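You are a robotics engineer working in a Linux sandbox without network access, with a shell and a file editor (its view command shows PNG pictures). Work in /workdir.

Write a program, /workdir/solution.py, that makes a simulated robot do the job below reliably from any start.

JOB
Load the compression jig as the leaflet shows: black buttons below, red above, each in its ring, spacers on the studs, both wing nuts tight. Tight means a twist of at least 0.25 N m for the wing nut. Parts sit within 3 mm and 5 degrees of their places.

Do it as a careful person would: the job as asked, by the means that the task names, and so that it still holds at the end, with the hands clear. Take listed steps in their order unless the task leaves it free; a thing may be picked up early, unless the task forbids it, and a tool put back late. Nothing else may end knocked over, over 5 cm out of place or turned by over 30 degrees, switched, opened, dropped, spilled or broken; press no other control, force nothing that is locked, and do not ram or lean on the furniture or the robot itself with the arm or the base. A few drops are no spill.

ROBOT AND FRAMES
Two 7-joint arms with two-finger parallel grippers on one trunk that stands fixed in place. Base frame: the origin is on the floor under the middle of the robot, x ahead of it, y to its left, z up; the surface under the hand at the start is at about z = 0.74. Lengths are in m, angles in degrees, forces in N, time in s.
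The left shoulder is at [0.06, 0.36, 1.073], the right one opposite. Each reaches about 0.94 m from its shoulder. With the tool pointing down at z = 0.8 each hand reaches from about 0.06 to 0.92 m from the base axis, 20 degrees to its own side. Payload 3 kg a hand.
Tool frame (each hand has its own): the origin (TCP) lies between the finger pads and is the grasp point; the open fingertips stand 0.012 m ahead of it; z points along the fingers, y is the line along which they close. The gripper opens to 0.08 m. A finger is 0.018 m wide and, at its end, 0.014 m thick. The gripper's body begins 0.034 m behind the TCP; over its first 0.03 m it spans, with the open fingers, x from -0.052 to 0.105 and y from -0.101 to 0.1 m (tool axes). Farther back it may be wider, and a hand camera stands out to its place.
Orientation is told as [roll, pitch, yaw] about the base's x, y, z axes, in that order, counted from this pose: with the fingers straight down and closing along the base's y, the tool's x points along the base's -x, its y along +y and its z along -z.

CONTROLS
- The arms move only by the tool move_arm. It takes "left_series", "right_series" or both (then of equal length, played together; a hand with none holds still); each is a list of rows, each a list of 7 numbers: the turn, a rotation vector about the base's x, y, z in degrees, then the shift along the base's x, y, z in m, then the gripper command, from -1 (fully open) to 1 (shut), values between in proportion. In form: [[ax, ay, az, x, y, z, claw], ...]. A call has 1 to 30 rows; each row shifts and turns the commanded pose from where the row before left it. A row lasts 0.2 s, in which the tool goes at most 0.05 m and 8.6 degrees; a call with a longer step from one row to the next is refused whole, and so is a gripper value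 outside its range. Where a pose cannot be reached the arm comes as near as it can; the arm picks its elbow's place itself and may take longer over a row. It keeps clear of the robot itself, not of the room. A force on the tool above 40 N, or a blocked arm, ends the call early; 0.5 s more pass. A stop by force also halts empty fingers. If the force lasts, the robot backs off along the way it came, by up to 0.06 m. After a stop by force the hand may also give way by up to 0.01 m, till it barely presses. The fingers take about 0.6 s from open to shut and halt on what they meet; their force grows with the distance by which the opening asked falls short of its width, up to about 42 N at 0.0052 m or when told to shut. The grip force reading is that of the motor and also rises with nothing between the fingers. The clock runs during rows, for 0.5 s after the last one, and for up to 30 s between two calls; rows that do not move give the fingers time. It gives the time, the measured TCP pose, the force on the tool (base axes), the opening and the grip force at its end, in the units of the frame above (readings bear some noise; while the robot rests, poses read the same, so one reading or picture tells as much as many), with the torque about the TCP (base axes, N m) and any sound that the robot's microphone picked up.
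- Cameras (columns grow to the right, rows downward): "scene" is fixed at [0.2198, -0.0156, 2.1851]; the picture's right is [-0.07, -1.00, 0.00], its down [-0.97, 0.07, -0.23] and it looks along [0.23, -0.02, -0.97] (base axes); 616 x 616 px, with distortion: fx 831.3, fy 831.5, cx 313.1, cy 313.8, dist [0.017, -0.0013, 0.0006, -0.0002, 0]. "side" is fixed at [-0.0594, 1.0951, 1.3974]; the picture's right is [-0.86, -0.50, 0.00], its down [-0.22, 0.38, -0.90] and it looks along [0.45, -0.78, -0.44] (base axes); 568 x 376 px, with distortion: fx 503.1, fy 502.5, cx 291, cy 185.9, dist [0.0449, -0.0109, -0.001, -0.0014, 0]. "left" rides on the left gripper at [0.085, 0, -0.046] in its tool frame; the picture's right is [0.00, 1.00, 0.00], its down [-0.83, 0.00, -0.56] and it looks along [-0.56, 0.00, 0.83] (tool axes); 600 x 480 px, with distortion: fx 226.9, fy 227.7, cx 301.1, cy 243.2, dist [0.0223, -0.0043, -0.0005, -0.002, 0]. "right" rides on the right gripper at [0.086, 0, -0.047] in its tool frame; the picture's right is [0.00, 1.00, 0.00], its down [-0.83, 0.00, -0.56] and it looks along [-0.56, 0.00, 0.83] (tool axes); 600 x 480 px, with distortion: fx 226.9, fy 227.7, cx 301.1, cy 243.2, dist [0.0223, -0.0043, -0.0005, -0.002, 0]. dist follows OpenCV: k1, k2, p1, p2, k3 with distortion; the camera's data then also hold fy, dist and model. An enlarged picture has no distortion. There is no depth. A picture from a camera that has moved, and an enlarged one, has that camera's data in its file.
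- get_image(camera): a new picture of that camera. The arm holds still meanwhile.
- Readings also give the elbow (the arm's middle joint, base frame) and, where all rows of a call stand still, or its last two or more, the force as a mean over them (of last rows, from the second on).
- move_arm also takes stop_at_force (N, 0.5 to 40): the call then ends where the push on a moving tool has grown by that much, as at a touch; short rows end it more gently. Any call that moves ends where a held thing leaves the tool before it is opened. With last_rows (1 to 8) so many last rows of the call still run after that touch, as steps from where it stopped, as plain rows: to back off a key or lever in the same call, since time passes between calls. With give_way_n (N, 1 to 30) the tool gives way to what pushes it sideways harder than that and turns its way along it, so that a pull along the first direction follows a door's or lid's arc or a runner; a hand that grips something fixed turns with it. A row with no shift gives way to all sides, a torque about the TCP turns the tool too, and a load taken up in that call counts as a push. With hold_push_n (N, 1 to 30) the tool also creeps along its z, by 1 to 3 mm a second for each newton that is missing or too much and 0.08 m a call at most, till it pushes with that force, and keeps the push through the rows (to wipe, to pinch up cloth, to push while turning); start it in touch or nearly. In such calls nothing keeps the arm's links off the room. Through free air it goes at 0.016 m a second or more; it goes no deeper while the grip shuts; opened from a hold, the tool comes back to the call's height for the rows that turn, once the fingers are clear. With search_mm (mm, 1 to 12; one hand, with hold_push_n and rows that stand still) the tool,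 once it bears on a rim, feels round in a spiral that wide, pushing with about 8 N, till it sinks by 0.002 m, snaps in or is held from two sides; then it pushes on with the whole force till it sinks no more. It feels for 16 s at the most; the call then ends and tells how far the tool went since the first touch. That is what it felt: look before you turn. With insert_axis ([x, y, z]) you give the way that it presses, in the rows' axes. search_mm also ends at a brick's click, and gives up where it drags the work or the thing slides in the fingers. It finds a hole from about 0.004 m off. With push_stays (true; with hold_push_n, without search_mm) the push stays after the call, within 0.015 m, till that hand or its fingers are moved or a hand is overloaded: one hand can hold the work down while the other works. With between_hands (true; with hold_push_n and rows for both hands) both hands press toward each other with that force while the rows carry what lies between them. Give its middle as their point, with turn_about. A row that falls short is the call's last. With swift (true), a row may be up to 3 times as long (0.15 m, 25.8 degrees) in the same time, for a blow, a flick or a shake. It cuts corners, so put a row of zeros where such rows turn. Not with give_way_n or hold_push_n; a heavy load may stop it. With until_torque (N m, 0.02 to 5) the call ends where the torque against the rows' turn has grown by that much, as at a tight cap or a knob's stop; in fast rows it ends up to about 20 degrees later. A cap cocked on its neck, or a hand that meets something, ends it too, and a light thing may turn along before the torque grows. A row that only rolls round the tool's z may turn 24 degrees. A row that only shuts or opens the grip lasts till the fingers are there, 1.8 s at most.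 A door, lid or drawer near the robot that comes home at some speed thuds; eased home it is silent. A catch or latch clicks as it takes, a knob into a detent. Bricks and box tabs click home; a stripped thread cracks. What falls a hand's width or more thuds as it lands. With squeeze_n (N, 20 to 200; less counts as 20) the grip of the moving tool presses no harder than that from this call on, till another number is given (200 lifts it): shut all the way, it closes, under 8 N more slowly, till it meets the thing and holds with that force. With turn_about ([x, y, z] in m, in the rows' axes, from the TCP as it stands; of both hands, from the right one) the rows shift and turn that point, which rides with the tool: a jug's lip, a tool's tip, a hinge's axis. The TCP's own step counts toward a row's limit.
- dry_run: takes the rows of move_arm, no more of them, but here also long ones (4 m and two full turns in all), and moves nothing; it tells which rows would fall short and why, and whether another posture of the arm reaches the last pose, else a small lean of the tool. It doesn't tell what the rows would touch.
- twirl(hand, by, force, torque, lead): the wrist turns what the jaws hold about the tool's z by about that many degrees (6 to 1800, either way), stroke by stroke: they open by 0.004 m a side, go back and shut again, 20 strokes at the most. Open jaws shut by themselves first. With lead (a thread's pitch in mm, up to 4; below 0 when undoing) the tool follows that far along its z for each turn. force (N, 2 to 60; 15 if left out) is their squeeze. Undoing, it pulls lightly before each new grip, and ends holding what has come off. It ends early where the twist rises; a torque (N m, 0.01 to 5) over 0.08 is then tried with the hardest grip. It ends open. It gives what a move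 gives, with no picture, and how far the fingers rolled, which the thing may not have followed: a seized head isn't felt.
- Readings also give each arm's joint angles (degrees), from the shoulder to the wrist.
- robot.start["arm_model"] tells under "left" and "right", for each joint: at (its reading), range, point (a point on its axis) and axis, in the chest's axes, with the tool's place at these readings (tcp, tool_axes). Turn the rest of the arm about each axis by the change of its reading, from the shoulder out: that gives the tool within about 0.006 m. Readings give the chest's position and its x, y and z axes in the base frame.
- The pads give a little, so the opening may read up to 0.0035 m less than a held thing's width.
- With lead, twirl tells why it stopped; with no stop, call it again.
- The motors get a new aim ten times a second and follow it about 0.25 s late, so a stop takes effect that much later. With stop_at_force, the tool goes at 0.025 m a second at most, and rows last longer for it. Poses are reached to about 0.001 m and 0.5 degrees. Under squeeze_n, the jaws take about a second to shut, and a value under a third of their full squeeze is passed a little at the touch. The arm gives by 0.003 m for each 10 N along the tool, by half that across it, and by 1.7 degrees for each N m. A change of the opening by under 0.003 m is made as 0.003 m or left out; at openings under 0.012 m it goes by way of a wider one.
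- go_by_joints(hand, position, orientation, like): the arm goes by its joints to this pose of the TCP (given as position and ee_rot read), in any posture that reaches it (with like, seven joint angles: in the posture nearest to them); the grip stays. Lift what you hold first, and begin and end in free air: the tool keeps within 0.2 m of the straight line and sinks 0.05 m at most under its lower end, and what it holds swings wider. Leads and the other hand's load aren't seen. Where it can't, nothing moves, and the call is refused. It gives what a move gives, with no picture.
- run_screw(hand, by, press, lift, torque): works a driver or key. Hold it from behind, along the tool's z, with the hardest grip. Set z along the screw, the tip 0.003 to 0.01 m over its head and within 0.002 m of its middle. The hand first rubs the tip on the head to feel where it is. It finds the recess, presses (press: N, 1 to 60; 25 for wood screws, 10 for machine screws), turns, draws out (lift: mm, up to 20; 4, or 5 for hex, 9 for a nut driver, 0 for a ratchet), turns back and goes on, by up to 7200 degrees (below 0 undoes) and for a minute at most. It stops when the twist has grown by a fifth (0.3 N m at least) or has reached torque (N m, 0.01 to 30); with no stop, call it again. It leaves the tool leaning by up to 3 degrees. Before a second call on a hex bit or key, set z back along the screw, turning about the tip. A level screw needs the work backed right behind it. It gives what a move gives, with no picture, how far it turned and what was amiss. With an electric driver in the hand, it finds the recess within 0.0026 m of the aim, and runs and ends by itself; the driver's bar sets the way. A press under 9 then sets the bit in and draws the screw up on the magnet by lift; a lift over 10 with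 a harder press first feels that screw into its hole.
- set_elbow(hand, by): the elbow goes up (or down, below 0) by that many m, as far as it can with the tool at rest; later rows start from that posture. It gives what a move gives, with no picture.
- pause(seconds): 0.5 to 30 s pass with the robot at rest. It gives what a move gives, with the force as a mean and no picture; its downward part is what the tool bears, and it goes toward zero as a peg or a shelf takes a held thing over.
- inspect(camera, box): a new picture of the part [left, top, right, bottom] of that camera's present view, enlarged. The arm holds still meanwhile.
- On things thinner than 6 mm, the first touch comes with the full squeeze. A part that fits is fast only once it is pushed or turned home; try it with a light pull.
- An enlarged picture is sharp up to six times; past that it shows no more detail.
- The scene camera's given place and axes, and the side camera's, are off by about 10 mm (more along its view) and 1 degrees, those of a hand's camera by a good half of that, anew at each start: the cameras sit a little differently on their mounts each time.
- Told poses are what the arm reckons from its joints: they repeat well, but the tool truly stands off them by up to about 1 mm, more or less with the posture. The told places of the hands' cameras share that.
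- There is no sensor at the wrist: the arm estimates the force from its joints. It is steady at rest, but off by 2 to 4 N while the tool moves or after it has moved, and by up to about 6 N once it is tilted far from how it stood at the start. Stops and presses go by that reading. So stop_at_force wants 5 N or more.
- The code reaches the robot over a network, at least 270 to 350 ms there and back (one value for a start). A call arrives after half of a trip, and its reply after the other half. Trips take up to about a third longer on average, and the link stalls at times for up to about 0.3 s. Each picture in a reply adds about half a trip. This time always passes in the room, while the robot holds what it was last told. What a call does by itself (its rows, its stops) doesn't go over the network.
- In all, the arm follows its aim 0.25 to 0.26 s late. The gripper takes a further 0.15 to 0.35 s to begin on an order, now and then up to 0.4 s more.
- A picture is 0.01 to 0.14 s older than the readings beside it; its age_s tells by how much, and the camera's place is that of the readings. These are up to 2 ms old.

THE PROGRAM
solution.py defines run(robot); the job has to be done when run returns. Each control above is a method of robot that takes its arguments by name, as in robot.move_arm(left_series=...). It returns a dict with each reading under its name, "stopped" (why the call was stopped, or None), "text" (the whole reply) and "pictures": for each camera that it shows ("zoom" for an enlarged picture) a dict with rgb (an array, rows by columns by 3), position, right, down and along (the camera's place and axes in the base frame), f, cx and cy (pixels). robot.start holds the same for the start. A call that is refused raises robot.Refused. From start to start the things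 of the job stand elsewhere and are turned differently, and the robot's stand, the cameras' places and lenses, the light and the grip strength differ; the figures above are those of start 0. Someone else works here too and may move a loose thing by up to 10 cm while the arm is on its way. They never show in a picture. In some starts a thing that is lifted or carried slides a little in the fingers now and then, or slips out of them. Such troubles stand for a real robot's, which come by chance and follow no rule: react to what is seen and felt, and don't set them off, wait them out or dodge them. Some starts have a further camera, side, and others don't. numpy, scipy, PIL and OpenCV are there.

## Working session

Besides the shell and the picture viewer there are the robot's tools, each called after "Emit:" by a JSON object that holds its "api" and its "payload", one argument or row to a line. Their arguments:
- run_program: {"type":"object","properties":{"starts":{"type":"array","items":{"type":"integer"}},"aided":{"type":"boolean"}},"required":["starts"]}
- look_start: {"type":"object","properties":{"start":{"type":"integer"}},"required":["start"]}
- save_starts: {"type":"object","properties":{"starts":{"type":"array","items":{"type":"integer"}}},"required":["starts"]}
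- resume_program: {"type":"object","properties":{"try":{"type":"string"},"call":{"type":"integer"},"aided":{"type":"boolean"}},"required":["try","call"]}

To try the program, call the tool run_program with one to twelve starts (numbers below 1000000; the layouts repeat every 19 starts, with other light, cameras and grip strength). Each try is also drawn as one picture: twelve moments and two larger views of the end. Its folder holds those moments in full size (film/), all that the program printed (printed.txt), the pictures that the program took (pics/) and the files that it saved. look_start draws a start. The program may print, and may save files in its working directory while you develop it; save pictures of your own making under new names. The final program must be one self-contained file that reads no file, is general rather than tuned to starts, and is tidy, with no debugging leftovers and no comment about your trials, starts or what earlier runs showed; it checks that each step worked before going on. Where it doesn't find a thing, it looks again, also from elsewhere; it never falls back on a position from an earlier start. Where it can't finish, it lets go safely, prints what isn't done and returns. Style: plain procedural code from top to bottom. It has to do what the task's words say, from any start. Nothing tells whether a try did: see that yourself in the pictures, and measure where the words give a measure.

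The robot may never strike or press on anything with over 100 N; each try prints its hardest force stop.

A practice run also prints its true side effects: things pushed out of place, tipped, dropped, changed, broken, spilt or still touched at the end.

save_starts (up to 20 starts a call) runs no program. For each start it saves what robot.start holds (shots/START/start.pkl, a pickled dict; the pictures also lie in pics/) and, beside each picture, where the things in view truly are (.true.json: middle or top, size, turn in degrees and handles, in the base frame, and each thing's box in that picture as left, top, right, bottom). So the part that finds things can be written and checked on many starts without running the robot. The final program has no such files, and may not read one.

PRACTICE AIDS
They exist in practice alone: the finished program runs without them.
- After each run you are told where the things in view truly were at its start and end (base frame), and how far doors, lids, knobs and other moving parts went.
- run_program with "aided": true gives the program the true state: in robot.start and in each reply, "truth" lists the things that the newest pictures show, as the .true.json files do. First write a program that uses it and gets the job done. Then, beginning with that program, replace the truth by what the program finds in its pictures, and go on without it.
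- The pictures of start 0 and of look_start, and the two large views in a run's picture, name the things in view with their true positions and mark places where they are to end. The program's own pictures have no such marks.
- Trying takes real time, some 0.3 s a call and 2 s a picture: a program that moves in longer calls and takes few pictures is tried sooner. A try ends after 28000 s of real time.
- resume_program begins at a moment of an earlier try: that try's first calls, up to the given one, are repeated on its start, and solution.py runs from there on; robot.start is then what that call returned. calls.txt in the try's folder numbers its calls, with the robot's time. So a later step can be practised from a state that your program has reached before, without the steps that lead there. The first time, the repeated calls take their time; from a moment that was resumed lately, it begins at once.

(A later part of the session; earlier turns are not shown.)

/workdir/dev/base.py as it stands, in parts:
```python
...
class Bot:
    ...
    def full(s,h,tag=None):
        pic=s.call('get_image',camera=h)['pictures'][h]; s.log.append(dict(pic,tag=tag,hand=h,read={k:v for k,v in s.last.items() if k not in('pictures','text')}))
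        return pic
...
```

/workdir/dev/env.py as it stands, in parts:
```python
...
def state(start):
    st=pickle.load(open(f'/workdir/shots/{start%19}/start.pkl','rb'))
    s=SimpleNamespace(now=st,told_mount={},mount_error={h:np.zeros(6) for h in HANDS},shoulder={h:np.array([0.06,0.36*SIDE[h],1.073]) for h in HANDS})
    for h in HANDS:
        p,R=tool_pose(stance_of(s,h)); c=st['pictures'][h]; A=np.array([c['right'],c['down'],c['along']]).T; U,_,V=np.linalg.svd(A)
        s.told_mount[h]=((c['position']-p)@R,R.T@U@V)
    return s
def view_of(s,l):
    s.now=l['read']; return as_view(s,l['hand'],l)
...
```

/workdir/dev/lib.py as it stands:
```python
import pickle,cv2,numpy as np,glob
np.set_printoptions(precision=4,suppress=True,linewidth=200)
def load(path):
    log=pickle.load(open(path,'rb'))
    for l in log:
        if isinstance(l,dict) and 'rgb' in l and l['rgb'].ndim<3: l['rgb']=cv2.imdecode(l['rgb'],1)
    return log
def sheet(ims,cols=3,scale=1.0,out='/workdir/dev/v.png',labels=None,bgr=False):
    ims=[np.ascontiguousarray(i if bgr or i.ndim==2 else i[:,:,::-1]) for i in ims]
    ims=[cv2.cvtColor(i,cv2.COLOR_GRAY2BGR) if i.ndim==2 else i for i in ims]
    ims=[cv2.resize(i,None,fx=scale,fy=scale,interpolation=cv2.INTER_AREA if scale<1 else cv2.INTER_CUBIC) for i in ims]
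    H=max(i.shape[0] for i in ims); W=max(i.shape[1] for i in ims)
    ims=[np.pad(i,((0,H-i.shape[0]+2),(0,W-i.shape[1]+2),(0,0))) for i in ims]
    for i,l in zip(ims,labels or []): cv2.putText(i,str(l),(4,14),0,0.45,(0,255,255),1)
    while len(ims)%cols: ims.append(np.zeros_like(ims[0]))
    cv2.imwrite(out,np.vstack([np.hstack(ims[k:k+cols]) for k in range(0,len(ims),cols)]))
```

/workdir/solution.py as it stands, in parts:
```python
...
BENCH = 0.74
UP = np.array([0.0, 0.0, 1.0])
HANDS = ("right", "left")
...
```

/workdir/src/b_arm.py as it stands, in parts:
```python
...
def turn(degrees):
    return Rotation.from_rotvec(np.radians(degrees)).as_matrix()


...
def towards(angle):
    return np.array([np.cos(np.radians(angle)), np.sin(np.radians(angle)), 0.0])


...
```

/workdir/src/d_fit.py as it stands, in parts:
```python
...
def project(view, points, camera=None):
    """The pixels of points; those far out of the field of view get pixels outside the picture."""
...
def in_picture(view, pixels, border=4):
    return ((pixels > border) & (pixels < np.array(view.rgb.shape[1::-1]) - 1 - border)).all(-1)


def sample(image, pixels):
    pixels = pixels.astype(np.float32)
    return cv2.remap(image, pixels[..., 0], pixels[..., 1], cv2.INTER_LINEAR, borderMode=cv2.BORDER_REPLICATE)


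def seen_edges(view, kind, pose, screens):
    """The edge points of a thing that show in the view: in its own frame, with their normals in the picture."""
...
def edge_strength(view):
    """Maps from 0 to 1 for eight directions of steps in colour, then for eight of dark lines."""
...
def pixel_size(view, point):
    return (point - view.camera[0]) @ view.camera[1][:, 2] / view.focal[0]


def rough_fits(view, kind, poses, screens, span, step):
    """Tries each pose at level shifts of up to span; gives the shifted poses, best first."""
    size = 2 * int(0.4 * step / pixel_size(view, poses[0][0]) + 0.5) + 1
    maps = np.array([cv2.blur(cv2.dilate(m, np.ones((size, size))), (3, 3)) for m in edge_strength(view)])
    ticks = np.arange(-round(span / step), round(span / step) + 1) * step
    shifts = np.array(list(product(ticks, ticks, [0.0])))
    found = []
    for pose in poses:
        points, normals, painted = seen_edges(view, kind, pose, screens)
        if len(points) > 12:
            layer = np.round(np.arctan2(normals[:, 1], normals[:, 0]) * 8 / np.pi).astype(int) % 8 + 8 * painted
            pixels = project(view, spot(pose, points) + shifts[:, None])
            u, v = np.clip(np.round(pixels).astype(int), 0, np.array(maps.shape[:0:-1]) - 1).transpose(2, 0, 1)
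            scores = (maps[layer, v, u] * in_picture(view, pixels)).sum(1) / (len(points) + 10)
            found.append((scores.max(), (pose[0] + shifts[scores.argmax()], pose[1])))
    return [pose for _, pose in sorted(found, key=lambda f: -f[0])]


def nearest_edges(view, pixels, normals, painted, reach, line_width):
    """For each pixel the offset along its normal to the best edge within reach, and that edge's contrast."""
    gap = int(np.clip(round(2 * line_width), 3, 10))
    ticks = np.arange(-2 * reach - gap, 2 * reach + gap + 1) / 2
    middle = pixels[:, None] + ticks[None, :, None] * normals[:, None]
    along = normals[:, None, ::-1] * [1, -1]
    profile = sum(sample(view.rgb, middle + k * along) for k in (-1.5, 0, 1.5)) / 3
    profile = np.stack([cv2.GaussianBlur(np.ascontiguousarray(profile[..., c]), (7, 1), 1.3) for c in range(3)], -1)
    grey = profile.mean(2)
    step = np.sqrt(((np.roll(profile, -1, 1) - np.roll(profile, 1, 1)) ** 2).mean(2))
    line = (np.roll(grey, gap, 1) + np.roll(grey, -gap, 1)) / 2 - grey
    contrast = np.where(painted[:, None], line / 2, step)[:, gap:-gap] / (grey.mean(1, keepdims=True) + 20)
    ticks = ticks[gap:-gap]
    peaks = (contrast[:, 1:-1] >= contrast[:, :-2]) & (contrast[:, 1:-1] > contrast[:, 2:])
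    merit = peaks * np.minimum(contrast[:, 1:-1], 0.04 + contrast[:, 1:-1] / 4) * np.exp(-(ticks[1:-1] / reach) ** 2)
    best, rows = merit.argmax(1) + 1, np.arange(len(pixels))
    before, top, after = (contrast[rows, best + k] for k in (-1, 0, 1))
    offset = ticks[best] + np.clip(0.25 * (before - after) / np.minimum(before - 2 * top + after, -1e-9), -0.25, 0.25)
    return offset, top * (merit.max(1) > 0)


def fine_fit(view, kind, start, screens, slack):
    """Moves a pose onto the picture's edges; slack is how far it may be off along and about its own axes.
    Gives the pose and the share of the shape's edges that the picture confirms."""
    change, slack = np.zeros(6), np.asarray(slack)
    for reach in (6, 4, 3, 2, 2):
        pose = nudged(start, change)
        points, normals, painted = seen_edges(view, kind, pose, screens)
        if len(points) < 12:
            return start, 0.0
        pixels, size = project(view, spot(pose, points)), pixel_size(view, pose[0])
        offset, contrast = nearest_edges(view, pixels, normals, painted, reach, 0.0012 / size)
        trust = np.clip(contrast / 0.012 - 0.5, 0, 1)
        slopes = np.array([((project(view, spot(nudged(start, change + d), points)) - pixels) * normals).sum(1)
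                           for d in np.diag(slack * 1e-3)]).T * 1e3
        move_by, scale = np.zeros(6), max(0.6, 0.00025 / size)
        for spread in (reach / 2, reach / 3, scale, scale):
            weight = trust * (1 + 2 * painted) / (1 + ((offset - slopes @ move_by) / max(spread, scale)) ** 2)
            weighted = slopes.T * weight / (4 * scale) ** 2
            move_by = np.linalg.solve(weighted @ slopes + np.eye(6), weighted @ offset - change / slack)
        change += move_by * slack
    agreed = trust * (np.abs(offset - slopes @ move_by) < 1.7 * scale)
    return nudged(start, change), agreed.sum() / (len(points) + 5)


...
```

View /workdir/dev/v.png

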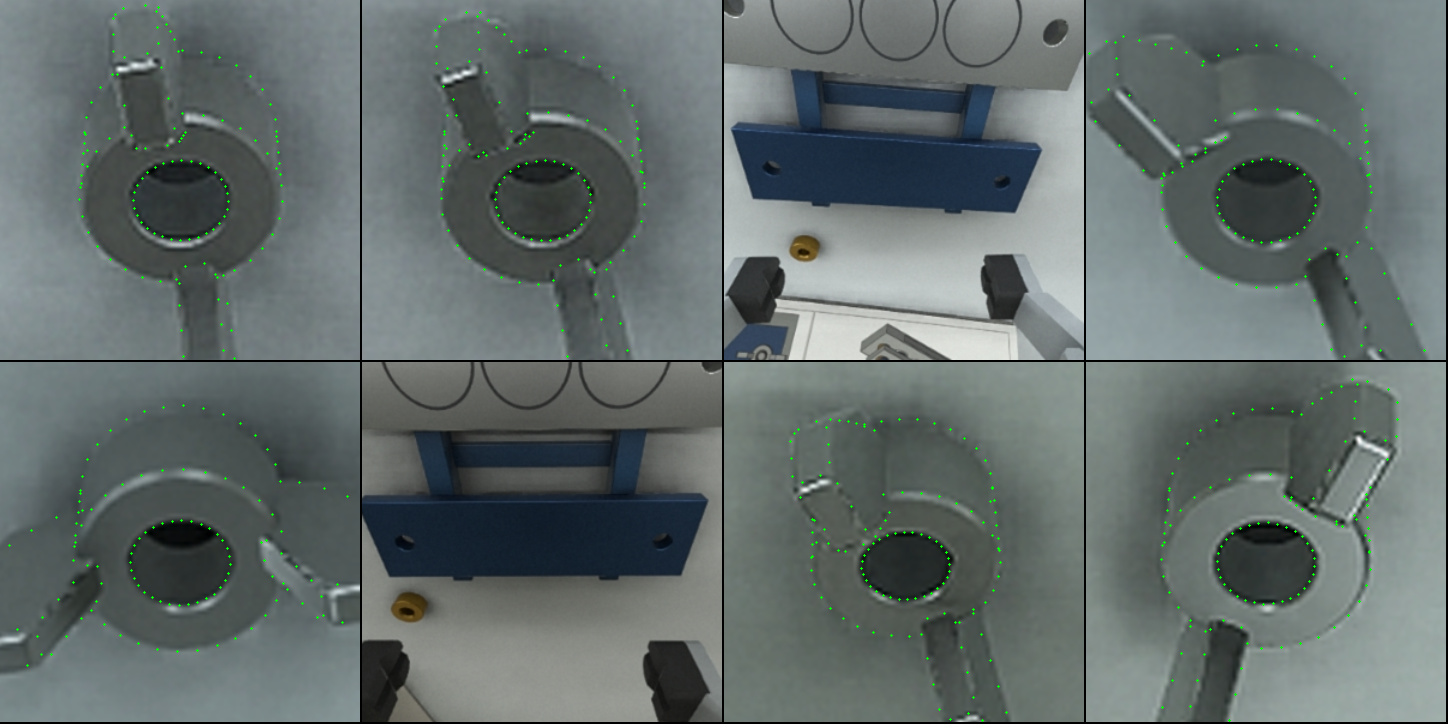

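```bash
cd /workdir && cat > src/c_shapes.py <<'E'


# ---------------------------------------------------------------- shapes
# A shape has edges (rows of point, direction and a flag for painted lines), rods (upright
# cylinders, whose outline depends on the viewpoint), solids (convex sets of planes) and a skin
# of points. A pose is the middle of a thing's underside and the matrix of its axes.

def straight(a, b, spacing=0.003):
    count = int(np.linalg.norm(b - a) / spacing) + 1
    points = a + np.outer((np.arange(count) + 0.5) / count, b - a)
    return np.c_[points, np.tile((b - a) / np.linalg.norm(b - a), (count, 1)), np.zeros(count)]


def circle(x, z, radius, painted=False):
    angle = np.linspace(0, 2 * np.pi, 6 + int(radius / 0.0004), endpoint=False)
    cos, sin, one = np.cos(angle), np.sin(angle), np.ones(len(angle))
    return np.c_[x + radius * cos, radius * sin, z * one, -sin, cos, 0 * one, painted * one]


def marks(*edges):
    return SimpleNamespace(edges=list(edges), rods=[], solids=[], skin=[])


def convex(points):
    return np.unique(ConvexHull(points).equations.round(7), axis=0)


def cylinder(x, radius, low, high):
    rims = [circle(x, low, radius), circle(x, high, radius)]
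    skin = [circle(x, z, radius)[::2] for z in np.linspace(low, high, 2 + int((high - low) / 0.008))]
    return SimpleNamespace(edges=rims, rods=[(x, radius, low, high)], solids=[convex(np.vstack(skin)[:, :3])], skin=skin)


def prism(near, far):
    near, far = np.array(near), np.array(far)
    edges = [straight(a, b) for a, b in [*zip(near, np.roll(near, 1, 0)), *zip(far, np.roll(far, 1, 0)), *zip(near, far)]]
    return SimpleNamespace(edges=edges, rods=[], solids=[convex(np.vstack([near, far]))], skin=edges)


def slab(length, width, low, high, bevel):
    corners = ((1, 1), (1, -1), (-1, -1), (-1, 1))
    block = prism([(x * length / 2, y * width / 2, low) for x, y in corners],
                  [(x * (length / 2 - bevel), y * (width / 2 - bevel), high) for x, y in corners])
    block.skin = block.skin + [straight(np.array([-length / 2, y, high]), np.array([length / 2, y, high]), 0.008)
                               for y in np.arange(0.006 - width / 2, width / 2, 0.012)]
    return block


def joined(*pieces):
    return SimpleNamespace(edges=np.vstack([e for p in pieces for e in p.edges]), rods=[r for p in pieces for r in p.rods],
                           solids=[c for p in pieces for c in p.solids], skin=np.vstack([k for p in pieces for k in p.skin])[:, :3])


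def rings(z):
    return marks(*[circle(x, z, RING_RADIUS, painted=True) for x in RINGS])


def wing(side):
    corners = ((0.007, 0.002), (0.012, 0.0045), (0.021, 0.0145), (0.020, 0.021), (0.0115, 0.021), (0.007, 0.0115))
    return prism(*[[(side * x, y, z) for x, z in corners] for y in (-0.0018, 0.0018)])


STUDS = (-0.0665, 0.0665)
RINGS = (0.0, -0.035, 0.035)
RING_RADIUS, BASE_TOP, STUD_TOP, REST_TOP = 0.01582, 0.018, 0.073, 0.014
HEIGHT = {"spacer": 0.0094, "black": 0.0125, "red": 0.0125, "middle": 0.008, "top": 0.008, "nut": 0.021}
WIDTH = {"spacer": 0.022, "black": 0.029, "red": 0.029, "middle": 0.048, "top": 0.048, "nut": 0.018}
PLATES, BUTTONS = ("middle", "top"), ("black", "red")
PLATE = [slab(0.166, 0.048, 0, 0.008, 0.0004), marks(*[circle(x, 0.008, 0.0048) for x in STUDS])]
SHAPES = {
    "jig": joined(slab(0.1796, 0.0696, 0.002, BASE_TOP, 0.0005), rings(BASE_TOP),
                  *[cylinder(x, 0.0039, BASE_TOP, 0.071) for x in STUDS], marks(*[circle(x, STUD_TOP, 0.003) for x in STUDS])),
    "spacer": joined(cylinder(0, 0.011, 0, 0.0094), marks(circle(0, 0.0094, 0.005), circle(0, 0, 0.005))),
    "black": joined(cylinder(0, 0.0145, 0, 0.0125)),
    "red": joined(cylinder(0, 0.0145, 0, 0.0125)),
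    "middle": joined(*PLATE, rings(0.008)),
    "top": joined(*PLATE),
    "nut": joined(cylinder(0, 0.009, 0, 0.0115), wing(1), wing(-1), marks(circle(0, 0.0115, 0.0042), circle(0, 0, 0.0042))),
}


def upright(x, y, z, yaw=0.0):
    return np.array([x, y, z]), turn([0, 0, yaw])


def spot(pose, local):
    return pose[0] + np.asarray(local) @ pose[1].T


def chained(outer, inner):
    return spot(outer, inner[0]), outer[1] @ inner[1]


def inverse(pose):
    return -pose[0] @ pose[1], pose[1].T


def nudged(pose, change):
    """The pose shifted and turned along its own axes."""
    return spot(pose, change[:3]), pose[1] @ turn(change[3:])


def lean(pose):
    return np.degrees(np.arccos(np.clip(pose[1][2, 2], -1, 1)))


def placed_solids(solids, pose):
    return [np.c_[c[:, :3] @ pose[1].T, c[:, 3] - c[:, :3] @ pose[1].T @ pose[0]] for c in solids]


def hand_boxes(opening):
    """The palm, camera, wrist and fingers as boxes (lowest and highest corner) in the tool's frame."""
    half = opening / 2
    boxes = [((-0.021, -0.102, -0.065), (0.021, 0.102, -0.034)), ((-0.032, -0.102, -0.105), (0.032, 0.102, -0.055)),
             ((-0.053, -0.04, -0.1), (-0.02, 0.04, -0.044)), ((0.02, -0.014, -0.1), (0.108, 0.014, -0.0485)),
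             ((-0.055, -0.055, -0.25), (0.055, 0.055, -0.1))]
    for reach, thick, low, high in ((0.009, 0.014, -0.007, 0.012), (0.011, 0.027, -0.034, -0.007)):
        boxes += [((-reach, half, low), (reach, half + thick, high)), ((-reach, -half - thick, low), (reach, -half, high))]
    return np.array(boxes)


def box_solid(low, high):
    return np.c_[np.vstack([np.eye(3), -np.eye(3)]), np.r_[-high, low]]


def unhidden(points, eye, solids):
    """Which points have a free line of sight to the eye."""
    free = np.ones(len(points), bool)
    for planes in solids:
        outside = points @ planes[:, :3].T + planes[:, 3] + 0.0003
        rate = (eye - points) @ planes[:, :3].T + 1e-12
        crossing = -outside / rate
        enter = np.where(rate < 0, crossing, 0).max(1, initial=0)
        leave = np.where(rate > 0, crossing, 1).min(1, initial=1)
        free &= enter >= leave
    return free
E
python3 - <<'E'
p='/workdir/src/d_fit.py'; t=open(p).read()
i=t.index('def rough_fits'); j=t.index('def nearest_edges'); k=t.index('def fine_fit')
rough='''def rough_fits(views, kind, poses, screens, span, step):
    """Tries each pose at level shifts of up to span; gives the shifted poses, best first."""
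    ticks = np.arange(-round(span / step), round(span / step) + 1) * step
    shifts = np.array(list(product(ticks, ticks, [0.0])))
    scores = np.zeros((len(poses), len(shifts)))
    for view in views:
        size = 2 * int(0.4 * step / pixel_size(view, poses[0][0]) + 0.5) + 1
        maps = np.array([cv2.blur(cv2.dilate(m, np.ones((size, size))), (3, 3)) for m in edge_strength(view)])
        for score, pose in zip(scores, poses):
            points, normals, painted = seen_edges(view, kind, pose, screens)
            layer = np.round(np.arctan2(normals[:, 1], normals[:, 0]) * 8 / np.pi).astype(int) % 8 + 8 * painted
            pixels = project(view, spot(pose, points) + shifts[:, None])
            u, v = np.clip(np.round(pixels).astype(int), 0, np.array(maps.shape[:0:-1]) - 1).transpose(2, 0, 1)
            score += (maps[layer, v, u] * in_picture(view, pixels)).sum(1) / (len(points) + 10)
    return [(poses[k][0] + shifts[scores[k].argmax()], poses[k][1]) for k in np.argsort(-scores.max(1))]


'''
fine='''def edge_misses(view, kind, pose, screens, reach):
    """For a thing's seen edge points: their place, normal, pixel, offset to the picture's edge and trust in it."""
    points, normals, painted = seen_edges(view, kind, pose, screens)
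    pixels = project(view, spot(pose, points))
    if not len(points):
        return points, normals, painted, pixels, np.zeros(0), np.zeros(0)
    offset, contrast = nearest_edges(view, pixels, normals, painted, reach, 0.0012 / pixel_size(view, pose[0]))
    return points, normals, painted, pixels, offset, np.clip(contrast / 0.012 - 0.5, 0, 1)


def fine_fit(views, kind, start, screens, slack):
    """Moves a pose onto the pictures' edges; slack is how far it may be off along and about its own axes.
    Gives the pose and the share of the shape's edges that the pictures confirm."""
    change, slack = np.zeros(6), np.asarray(slack)
    for reach in (6, 4, 3, 2, 2):
        pose, columns = nudged(start, change), []
        for view in views:
            points, normals, painted, pixels, offset, trust = edge_misses(view, kind, pose, screens, reach)
            slopes = [((project(view, spot(nudged(start, change + d), points)) - pixels) * normals).sum(1) * 1e3
                      for d in np.diag(slack * 1e-3)]
            scale = np.full(len(points), max(0.6, 0.00025 / pixel_size(view, pose[0])))
            columns.append(np.array([painted, offset, trust, scale, *slopes]))
        painted, offset, trust, scale, *slopes = np.hstack(columns)
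        slopes, move_by = np.array(slopes).T, np.zeros(6)
        for spread in (reach / 2, reach / 3, 0, 0):
            weight = trust * (1 + 2 * painted) / (1 + ((offset - slopes @ move_by) / np.maximum(spread, scale)) ** 2)
            weighted = slopes.T * weight / (4 * scale) ** 2
            move_by = np.linalg.solve(weighted @ slopes + np.eye(6), weighted @ offset - change / slack)
        change += move_by * slack
    agreed = trust * (np.abs(offset - slopes @ move_by) < 1.7 * scale)
    return nudged(start, change), agreed.sum() / (len(agreed) + 5)


def fit(views, kind, poses, screens, slack, span=0.006, step=0.0015):
    """The best fit near any of the poses, and how well it is confirmed."""
    starts = rough_fits(views, kind, poses, screens, span, step)[:3]
    return max((fine_fit(views, kind, start, screens, slack) for start in starts), key=lambda found: found[1])
'''
open(p,'w').write(t[:i]+rough+t[j:k]+fine)
E
cat > src/e_find.py <<'E'


# ---------------------------------------------------------------- maps of the bench

CELL = 0.002
GRID = np.dstack(np.meshgrid(np.arange(0.14, 1.16, CELL), np.arange(-0.72, 0.72, CELL), indexing="ij"))


def ramp(value, zero, one):
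    return np.clip((value - zero) / (one - zero), 0, 1)


def disc(radius):
    count = round(radius / CELL)
    return (np.hypot(*np.mgrid[-count:count + 1, -count:count + 1]) <= count + 0.3).astype(np.uint8)


def averaged(image, kernel):
    return cv2.filter2D(image.astype(np.float32), -1, kernel / kernel.sum())


def flattened(view, z):
    """The view as a map of the level z: its colours as shares of the bench's, and which cells it shows."""
    points = np.dstack([GRID, np.full(GRID.shape[:2], z)])
    pixels = project(view, points)
    coarse = points[::3, ::3]
    free = unhidden(coarse.reshape(-1, 3), view.camera[0], view.screens).reshape(coarse.shape[:2])
    free = cv2.resize(cv2.erode(free.astype(np.uint8), np.ones((5, 5))), GRID.shape[1::-1])
    shown = in_picture(view, pixels) & (free > 0)
    colours = sample(cv2.GaussianBlur(view.rgb, (0, 0), max(0.3, 0.4 * CELL / pixel_size(view, view.tool[0] * [1, 1, 0] + UP * z))), pixels)
    seen = colours[shown]
    return colours / np.median(seen[seen.min(1) >= np.percentile(seen.min(1), 60)], axis=0), shown


def likeness(view, z):
    """Maps of how much each cell looks like each sort of thing, and the weight of the view at each cell."""
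    colours, shown = flattened(view, z)
    red, green, blue = np.log(colours + 0.04).transpose(2, 0, 1)
    grey = colours.mean(2)
    around = cv2.morphologyEx(cv2.blur(np.where(shown, grey, 0), (3, 3)), cv2.MORPH_CLOSE, np.ones((31, 31)))
    maps = {"red": ramp(red - green, 0.4, 0.7), "blue": ramp(blue - red, 0.35, 0.6)}
    maps["spacer"] = ramp(green - blue, 0.2, 0.5) * (1 - maps["red"])
    plain = 1 - np.max(list(maps.values()), axis=0)
    maps["black"] = plain * ramp(grey / np.clip(around, 0.7, 1.3), 0.5, 0.35)
    maps["nut"] = (plain - maps["black"]) * ramp(grey / np.maximum(around, 0.6), 0.92, 0.75)
    maps["bench"] = plain - maps["black"] - maps["nut"]
    eye = view.camera[0]
    slant = np.linalg.norm(GRID - eye[:2], axis=2) / (eye[2] - z)
    return maps, shown / (1 + slant ** 2) ** 3


def merged_maps(views, z):
    """The views' likeness maps as a weighted mean, and which cells any of them shows."""
    each = [likeness(view, z) for view in views]
    total = sum(weight for _, weight in each)
    return {key: sum(maps[key] * weight for maps, weight in each) / (total + 1e-9) for key in each[0][0]}, total > 0


def peaks(score, least, spacing):
    """The places and scores of a map's peaks, highest first."""
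    score, found = score.astype(np.float32), []
    while score.max() > least:
        row, column = np.unravel_index(score.argmax(), score.shape)
        found.append((GRID[row, column], float(score[row, column])))
        cv2.circle(score, (int(column), int(row)), round(spacing / CELL), 0, -1)
    return found


def blobs(maps, kind):
    """Where the maps show something of a small part's colour and size."""
    radius = 0.012 if kind == "nut" else WIDTH[kind] / 2 - 0.002
    surround = disc(0.032) - np.pad(disc(0.022), 5)
    score = averaged(maps[kind], disc(radius)) - averaged(maps[kind], surround) - 0.4 * averaged(1 - maps["bench"], surround)
    return peaks(score, 0.2, 0.03 if kind == "nut" else WIDTH[kind] * 0.8)


def ring_rows(view):
    """Where a view shows three rings in a row: as the pose of the jig or the middle plate, with a score."""
    colours, shown = flattened(view, BENCH + 0.02)
    grey = colours.mean(2)
    lines = ramp(cv2.morphologyEx(grey, cv2.MORPH_BLACKHAT, np.ones((5, 5))) / (grey + 0.1), 0, 0.12) * shown
    radius = np.hypot(*np.mgrid[-10:11, -10:11]) * CELL
    ring = averaged(lines, np.exp(-((radius - RING_RADIUS) / 0.0015) ** 2)) - averaged(lines, disc(0.011))
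    yaws = np.arange(0, 180, 3)
    rows = np.array([np.min([np.roll(ring, np.round(towards(yaw)[:2] * x / CELL).astype(int), (0, 1)) for x in RINGS], axis=0)
                     for yaw in yaws])
    blue = averaged(ramp(np.log((colours[..., 2] + 0.04) / (colours[..., 0] + 0.04)), 0.35, 0.6), disc(0.05))
    found = []
    for place, score in peaks(rows.max(0), 0.2, 0.06):
        row, column = np.round((place - GRID[0, 0]) / CELL).astype(int)
        kind, z = ("middle", REST_TOP) if blue[row, column] > 0.04 else ("jig", 0)
        found.append((kind, upright(*place, BENCH + z, yaws[rows[:, row, column].argmax()]), score))
    return found
E
cat > dev/t5.py <<'E'
exec(open('/workdir/dev/env.py').read())
import time
np.set_printoptions(precision=3)
M=pickle.load(open('dev/mounts.pkl','rb'))
ims=[]
for st in (1,2,5,6,7,13):
    s=state(st)
    L=[l for l in load(f'/workdir/runs/013_start{st}/log.pkl') if l['tag']=='survey']
    t0=time.time()
    print(st,[[(k[0],round(sc,2)) for k,p,sc in ring_rows(view_of(s,l))] for l in L],time.time()-t0)
    s.mount_error={h:M[st,h] for h in HANDS}
    V=[view_of(s,l) for l in L]
    t0=time.time(); maps,shown=merged_maps(V,BENCH+0.008)
    for k in ('red','black','spacer','nut'): print('  ',k,[round(sc,2) for p,sc in blobs(maps,k)])
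    print(time.time()-t0)
    im=maps['red'][...,None]*[255,0,0]+maps['blue'][...,None]*[0,0,255]+maps['spacer'][...,None]*[255,200,0]+maps['nut'][...,None]*[0,160,120]+maps['bench'][...,None]*[220,220,220]
    ims.append(im.astype('u1')[::-1,::-1])
sheet(ims,2,1)
E
python3 dev/t5.py
```

```text
1 [[('m', 0.39), ('j', 0.28), ('j', 0.26), ('j', 0.25), ('j', 0.23), ('j', 0.23), ('j', 0.21)], [('j', 0.59), ('j', 0.21), ('j', 0.2)], [('j', 0.65), ('j', 0.27), ('j', 0.25), ('j', 0.25), ('j', 0.24), ('j', 0.24), ('j', 0.23), ('j', 0.23), ('j', 0.23), ('j', 0.22), ('j', 0.22), ('j', 0.22), ('j', 0.21), ('m', 0.2)], [('j', 0.39), ('j', 0.27), ('j', 0.24), ('j', 0.23), ('j', 0.22), ('j', 0.22), ('j', 0.21), ('j', 0.21), ('j', 0.21)], [('j', 0.53), ('m', 0.48), ('j', 0.23), ('j', 0.22), ('j', 0.22), ('j', 0.22), ('j', 0.21), ('j', 0.21), ('j', 0.21)], [('j', 0.53), ('j', 0.25), ('j', 0.25), ('j', 0.25), ('j', 0.24), ('j', 0.23), ('j', 0.23), ('j', 0.23), ('j', 0.22), ('j', 0.22), ('m', 0.2)]] 1.1872293949127197
   red [0.96, 0.96, 0.96]
   black [0.98, 0.98, 0.98, 0.6, 0.4, 0.33, 0.24, 0.23, 0.22, 0.2]
   spacer [0.91, 0.83, 0.81, 0.69, 0.32, 0.31, 0.29, 0.28, 0.28, 0.26, 0.25, 0.24, 0.22, 0.22, 0.21, 0.21, 0.21, 0.21]
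   nut [0.7, 0.68, 0.61, 0.6, 0.59, 0.58, 0.55, 0.49, 0.48, 0.44, 0.43, 0.42, 0.41, 0.41, 0.41, 0.41, 0.41, 0.4, 0.39, 0.38, 0.37, 0.35, 0.34, 0.33, 0.32, 0.31, 0.3, 0.29, 0.29, 0.29, 0.29, 0.29, 0.29, 0.28, 0.28, 0.27, 0.27, 0.27, 0.26, 0.26, 0.26, 0.25, 0.24, 0.23, 0.22, 0.21, 0.2]
0.7079410552978516
2 [[('m', 0.59), ('j', 0.33), ('j', 0.3), ('j', 0.27), ('j', 0.26), ('j', 0.23), ('j', 0.21), ('j', 0.21)], [('j', 0.62), ('j', 0.21)], [('m', 0.72), ('j', 0.59), ('j', 0.27), ('j', 0.25), ('j', 0.24), ('j', 0.24), ('m', 0.24), ('j', 0.23), ('j', 0.22), ('j', 0.22), ('j', 0.22), ('j', 0.21), ('j', 0.2)], [('j', 0.55), ('j', 0.27), ('j', 0.26), ('j', 0.24), ('j', 0.23), ('j', 0.22), ('m', 0.22), ('j', 0.21), ('j', 0.2), ('j', 0.2), ('j', 0.2)], [('m', 0.69), ('j', 0.38), ('j', 0.26), ('j', 0.2)], [('j', 0.66), ('m', 0.63), ('j', 0.28), ('j', 0.26), ('j', 0.26), ('j', 0.25), ('j', 0.24), ('j', 0.23), ('j', 0.22), ('j', 0.2), ('j', 0.2)]] 1.0781517028808594
   red [0.97, 0.97, 0.96]
   black [0.99, 0.98, 0.97, 0.38, 0.26, 0.25, 0.25, 0.21]
   spacer [0.96, 0.91, 0.85, 0.84, 0.29, 0.28, 0.24, 0.23, 0.22, 0.22, 0.22, 0.2]
   nut [0.75, 0.66, 0.64, 0.59, 0.53, 0.48, 0.46, 0.44, 0.38, 0.38, 0.37, 0.36, 0.34, 0.33, 0.32, 0.3, 0.29, 0.29, 0.29, 0.28, 0.27, 0.27, 0.27, 0.26, 0.25, 0.25, 0.25, 0.24, 0.24, 0.23, 0.23, 0.23, 0.23, 0.22, 0.21]
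0.680675745010376
5 [[('j', 0.67), ('j', 0.3), ('m', 0.25), ('m', 0.25), ('j', 0.23), ('j', 0.23), ('j', 0.22), ('j', 0.22), ('j', 0.21), ('j', 0.21), ('j', 0.2), ('j', 0.2)], [('j', 0.38), ('j', 0.33), ('j', 0.26), ('j', 0.21), ('m', 0.2)], [('m', 0.79), ('j', 0.72), ('j', 0.35), ('j', 0.31), ('j', 0.28), ('j', 0.25), ('j', 0.23), ('j', 0.23), ('j', 0.22), ('j', 0.22), ('j', 0.21), ('j', 0.21), ('j', 0.21), ('m', 0.21)], [('j', 0.54), ('j', 0.32), ('j', 0.28), ('j', 0.25), ('j', 0.24), ('j', 0.24), ('j', 0.24), ('j', 0.22), ('j', 0.21), ('m', 0.21), ('j', 0.21), ('j', 0.2)], [('m', 0.71), ('j', 0.61), ('j', 0.24), ('j', 0.24), ('j', 0.21)], [('j', 0.66), ('m', 0.66), ('j', 0.34), ('j', 0.28), ('m', 0.25), ('j', 0.23), ('j', 0.22), ('j', 0.21), ('m', 0.21), ('j', 0.21), ('j', 0.21)]] 0.9762029647827148
   red [0.99, 0.97, 0.96]
   black [0.99, 0.99, 0.98, 0.36, 0.34, 0.3, 0.29, 0.23, 0.21]
   spacer [0.92, 0.92, 0.87, 0.86, 0.43, 0.41, 0.41, 0.41, 0.37, 0.36, 0.35, 0.35, 0.35, 0.34, 0.31, 0.31, 0.29, 0.27, 0.26, 0.25, 0.24, 0.24, 0.23, 0.23, 0.21, 0.21, 0.21, 0.21]
   nut [0.7, 0.63, 0.57, 0.56, 0.54, 0.53, 0.51, 0.45, 0.42, 0.4, 0.38, 0.34, 0.34, 0.34, 0.34, 0.33, 0.33, 0.31, 0.31, 0.31, 0.31, 0.3, 0.3, 0.3, 0.29, 0.29, 0.28, 0.28, 0.28, 0.26, 0.26, 0.24, 0.23, 0.23, 0.23, 0.23, 0.22, 0.22, 0.21, 0.21, 0.2]
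0.6531252861022949
6 [[('m', 0.41), ('j', 0.26), ('m', 0.26), ('j', 0.25), ('j', 0.23), ('j', 0.23), ('j', 0.22), ('j', 0.21), ('j', 0.2), ('j', 0.2), ('j', 0.2)], [('j', 0.5), ('m', 0.27), ('j', 0.26), ('j', 0.25), ('j', 0.22), ('j', 0.22), ('j', 0.21), ('j', 0.2), ('j', 0.2)], [('j', 0.8), ('j', 0.58), ('j', 0.32), ('j', 0.29), ('j', 0.27), ('j', 0.22), ('j', 0.22), ('j', 0.22), ('j', 0.21), ('j', 0.21), ('j', 0.21), ('j', 0.2)], [('j', 0.6), ('j', 0.27), ('j', 0.23), ('j', 0.23), ('j', 0.22), ('j', 0.21), ('j', 0.2), ('j', 0.2)], [('j', 0.77), ('j', 0.66), ('j', 0.36), ('j', 0.24), ('m', 0.24), ('j', 0.22), ('m', 0.21), ('j', 0.21)], [('j', 0.76), ('j', 0.63), ('j', 0.3), ('j', 0.26), ('j', 0.24), ('j', 0.23), ('j', 0.23), ('j', 0.23), ('m', 0.22), ('j', 0.22), ('j', 0.21), ('j', 0.2), ('j', 0.2)]] 1.037980556488037
   red [0.94, 0.94, 0.94]
   black [0.98, 0.97, 0.97, 0.56, 0.44, 0.36, 0.34, 0.3, 0.3, 0.3, 0.3, 0.3, 0.3, 0.29, 0.28, 0.26, 0.24]
   spacer [0.95, 0.95, 0.92, 0.85, 0.75, 0.42, 0.4, 0.38, 0.38, 0.37, 0.37, 0.37, 0.37, 0.36, 0.36, 0.36, 0.36, 0.35, 0.35, 0.35, 0.35, 0.34, 0.34, 0.33, 0.33, 0.33, 0.32, 0.32, 0.31, 0.31, 0.31, 0.3, 0.3, 0.3, 0.3, 0.29, 0.29, 0.29, 0.28, 0.28, 0.28, 0.28, 0.27, 0.27, 0.27, 0.27, 0.27, 0.26, 0.26, 0.26, 0.26, 0.26, 0.25, 0.25, 0.25, 0.25, 0.25, 0.24, 0.24, 0.23, 0.23, 0.23, 0.22, 0.22, 0.21, 0.21, 0.21, 0.21, 0.21, 0.2, 0.2]
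   nut [0.62, 0.6, 0.53, 0.53, 0.52, 0.43, 0.41, 0.4, 0.39, 0.39, 0.38, 0.37, 0.37, 0.36, 0.35, 0.35, 0.34, 0.33, 0.33, 0.32, 0.32, 0.32, 0.31, 0.31, 0.31, 0.3, 0.29, 0.29, 0.29, 0.29, 0.29, 0.29, 0.29, 0.27, 0.26, 0.26, 0.26, 0.26, 0.25, 0.25, 0.25, 0.24, 0.24, 0.24, 0.24, 0.24, 0.23, 0.22, 0.22, 0.22, 0.21, 0.21, 0.21, 0.2, 0.2]
0.678887128829956
7 [[('j', 0.26), ('j', 0.25), ('j', 0.25), ('j', 0.22), ('j', 0.22), ('j', 0.21), ('j', 0.21)], [('j', 0.74), ('m', 0.43), ('j', 0.28), ('j', 0.27), ('m', 0.25), ('j', 0.24), ('j', 0.24), ('m', 0.22), ('j', 0.21)], [('j', 0.8), ('m', 0.65), ('j', 0.24), ('j', 0.24), ('j', 0.23), ('j', 0.23), ('j', 0.23), ('j', 0.23), ('m', 0.22), ('j', 0.22), ('m', 0.21), ('j', 0.21), ('j', 0.21), ('j', 0.21), ('j', 0.2)], [('j', 0.38), ('j', 0.27), ('j', 0.27), ('j', 0.24), ('j', 0.24), ('j', 0.22), ('j', 0.22), ('j', 0.21), ('j', 0.21), ('j', 0.21), ('j', 0.2)], [('m', 0.64), ('j', 0.26), ('j', 0.26), ('j', 0.25), ('m', 0.23), ('m', 0.22), ('j', 0.2)], [('j', 0.72), ('m', 0.7), ('j', 0.25), ('j', 0.24), ('j', 0.24), ('m', 0.24), ('j', 0.23), ('j', 0.23), ('j', 0.23), ('j', 0.22), ('j', 0.22), ('j', 0.21), ('j', 0.21), ('j', 0.2)]] 0.9072911739349365
   red [0.98, 0.97, 0.97]
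   black [0.99, 0.99, 0.98, 0.5, 0.36, 0.36, 0.32, 0.26, 0.21]
   spacer [0.97, 0.88, 0.85, 0.83, 0.36, 0.36, 0.31, 0.31, 0.3, 0.27, 0.27, 0.25, 0.25, 0.25, 0.24, 0.24, 0.23, 0.22]
   nut [0.78, 0.55, 0.54, 0.51, 0.51, 0.51, 0.49, 0.48, 0.41, 0.41, 0.39, 0.38, 0.38, 0.37, 0.37, 0.36, 0.34, 0.33, 0.33, 0.32, 0.32, 0.29, 0.29, 0.29, 0.28, 0.26, 0.25, 0.25, 0.25, 0.24, 0.24, 0.22, 0.22, 0.22, 0.2]
0.6675369739532471
13 [[('j', 0.55), ('j', 0.31), ('j', 0.31), ('j', 0.27), ('j', 0.27), ('m', 0.24), ('j', 0.24), ('j', 0.24), ('j', 0.21), ('j', 0.21), ('j', 0.2)], [('j', 0.3), ('j', 0.27), ('j', 0.26), ('j', 0.26), ('j', 0.23), ('j', 0.22), ('j', 0.22), ('m', 0.21), ('j', 0.21), ('j', 0.21), ('j', 0.21), ('j', 0.21), ('j', 0.2), ('j', 0.2)], [('j', 0.63), ('m', 0.59), ('j', 0.29), ('j', 0.25), ('j', 0.25), ('j', 0.24), ('m', 0.24), ('j', 0.23), ('j', 0.23), ('m', 0.22), ('j', 0.22), ('j', 0.22), ('j', 0.21), ('j', 0.21), ('j', 0.2)], [('j', 0.79), ('m', 0.63), ('j', 0.3), ('j', 0.26), ('j', 0.25), ('j', 0.23), ('j', 0.22), ('j', 0.22), ('j', 0.21), ('j', 0.2)], [('j', 0.73), ('j', 0.71), ('j', 0.27), ('j', 0.24), ('j', 0.24), ('m', 0.23), ('j', 0.22), ('j', 0.22), ('j', 0.21), ('j', 0.21), ('j', 0.2)], [('j', 0.65), ('j', 0.61), ('j', 0.32), ('j', 0.28), ('j', 0.27), ('j', 0.27), ('j', 0.26), ('j', 0.26), ('m', 0.26), ('j', 0.24), ('j', 0.24), ('j', 0.23), ('j', 0.22), ('j', 0.22), ('j', 0.21), ('j', 0.21), ('j', 0.21), ('j', 0.21), ('j', 0.2)]] 0.9396085739135742
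   red [0.96, 0.95, 0.95, 0.31]
   black [0.97, 0.97, 0.97, 0.5, 0.5, 0.47, 0.44, 0.34, 0.34, 0.32, 0.29, 0.27, 0.27, 0.24, 0.22, 0.22, 0.22, 0.21, 0.21, 0.2]
   spacer [0.95, 0.9, 0.9, 0.88, 0.34, 0.28, 0.27, 0.25, 0.24, 0.24, 0.23, 0.23, 0.21, 0.2, 0.2]
   nut [0.76, 0.6, 0.58, 0.49, 0.48, 0.46, 0.45, 0.44, 0.42, 0.4, 0.39, 0.38, 0.37, 0.36, 0.35, 0.33, 0.33, 0.32, 0.31, 0.31, 0.3, 0.3, 0.3, 0.29, 0.29, 0.29, 0.28, 0.28, 0.28, 0.27, 0.27, 0.27, 0.27, 0.26, 0.26, 0.26, 0.26, 0.26, 0.25, 0.24, 0.24, 0.24, 0.24, 0.23, 0.23, 0.23, 0.23, 0.23, 0.23, 0.23, 0.23, 0.22, 0.22, 0.22, 0.22, 0.22, 0.22, 0.22, 0.22, 0.22, 0.22, 0.21, 0.21, 0.21, 0.21]
0.654022216796875
```

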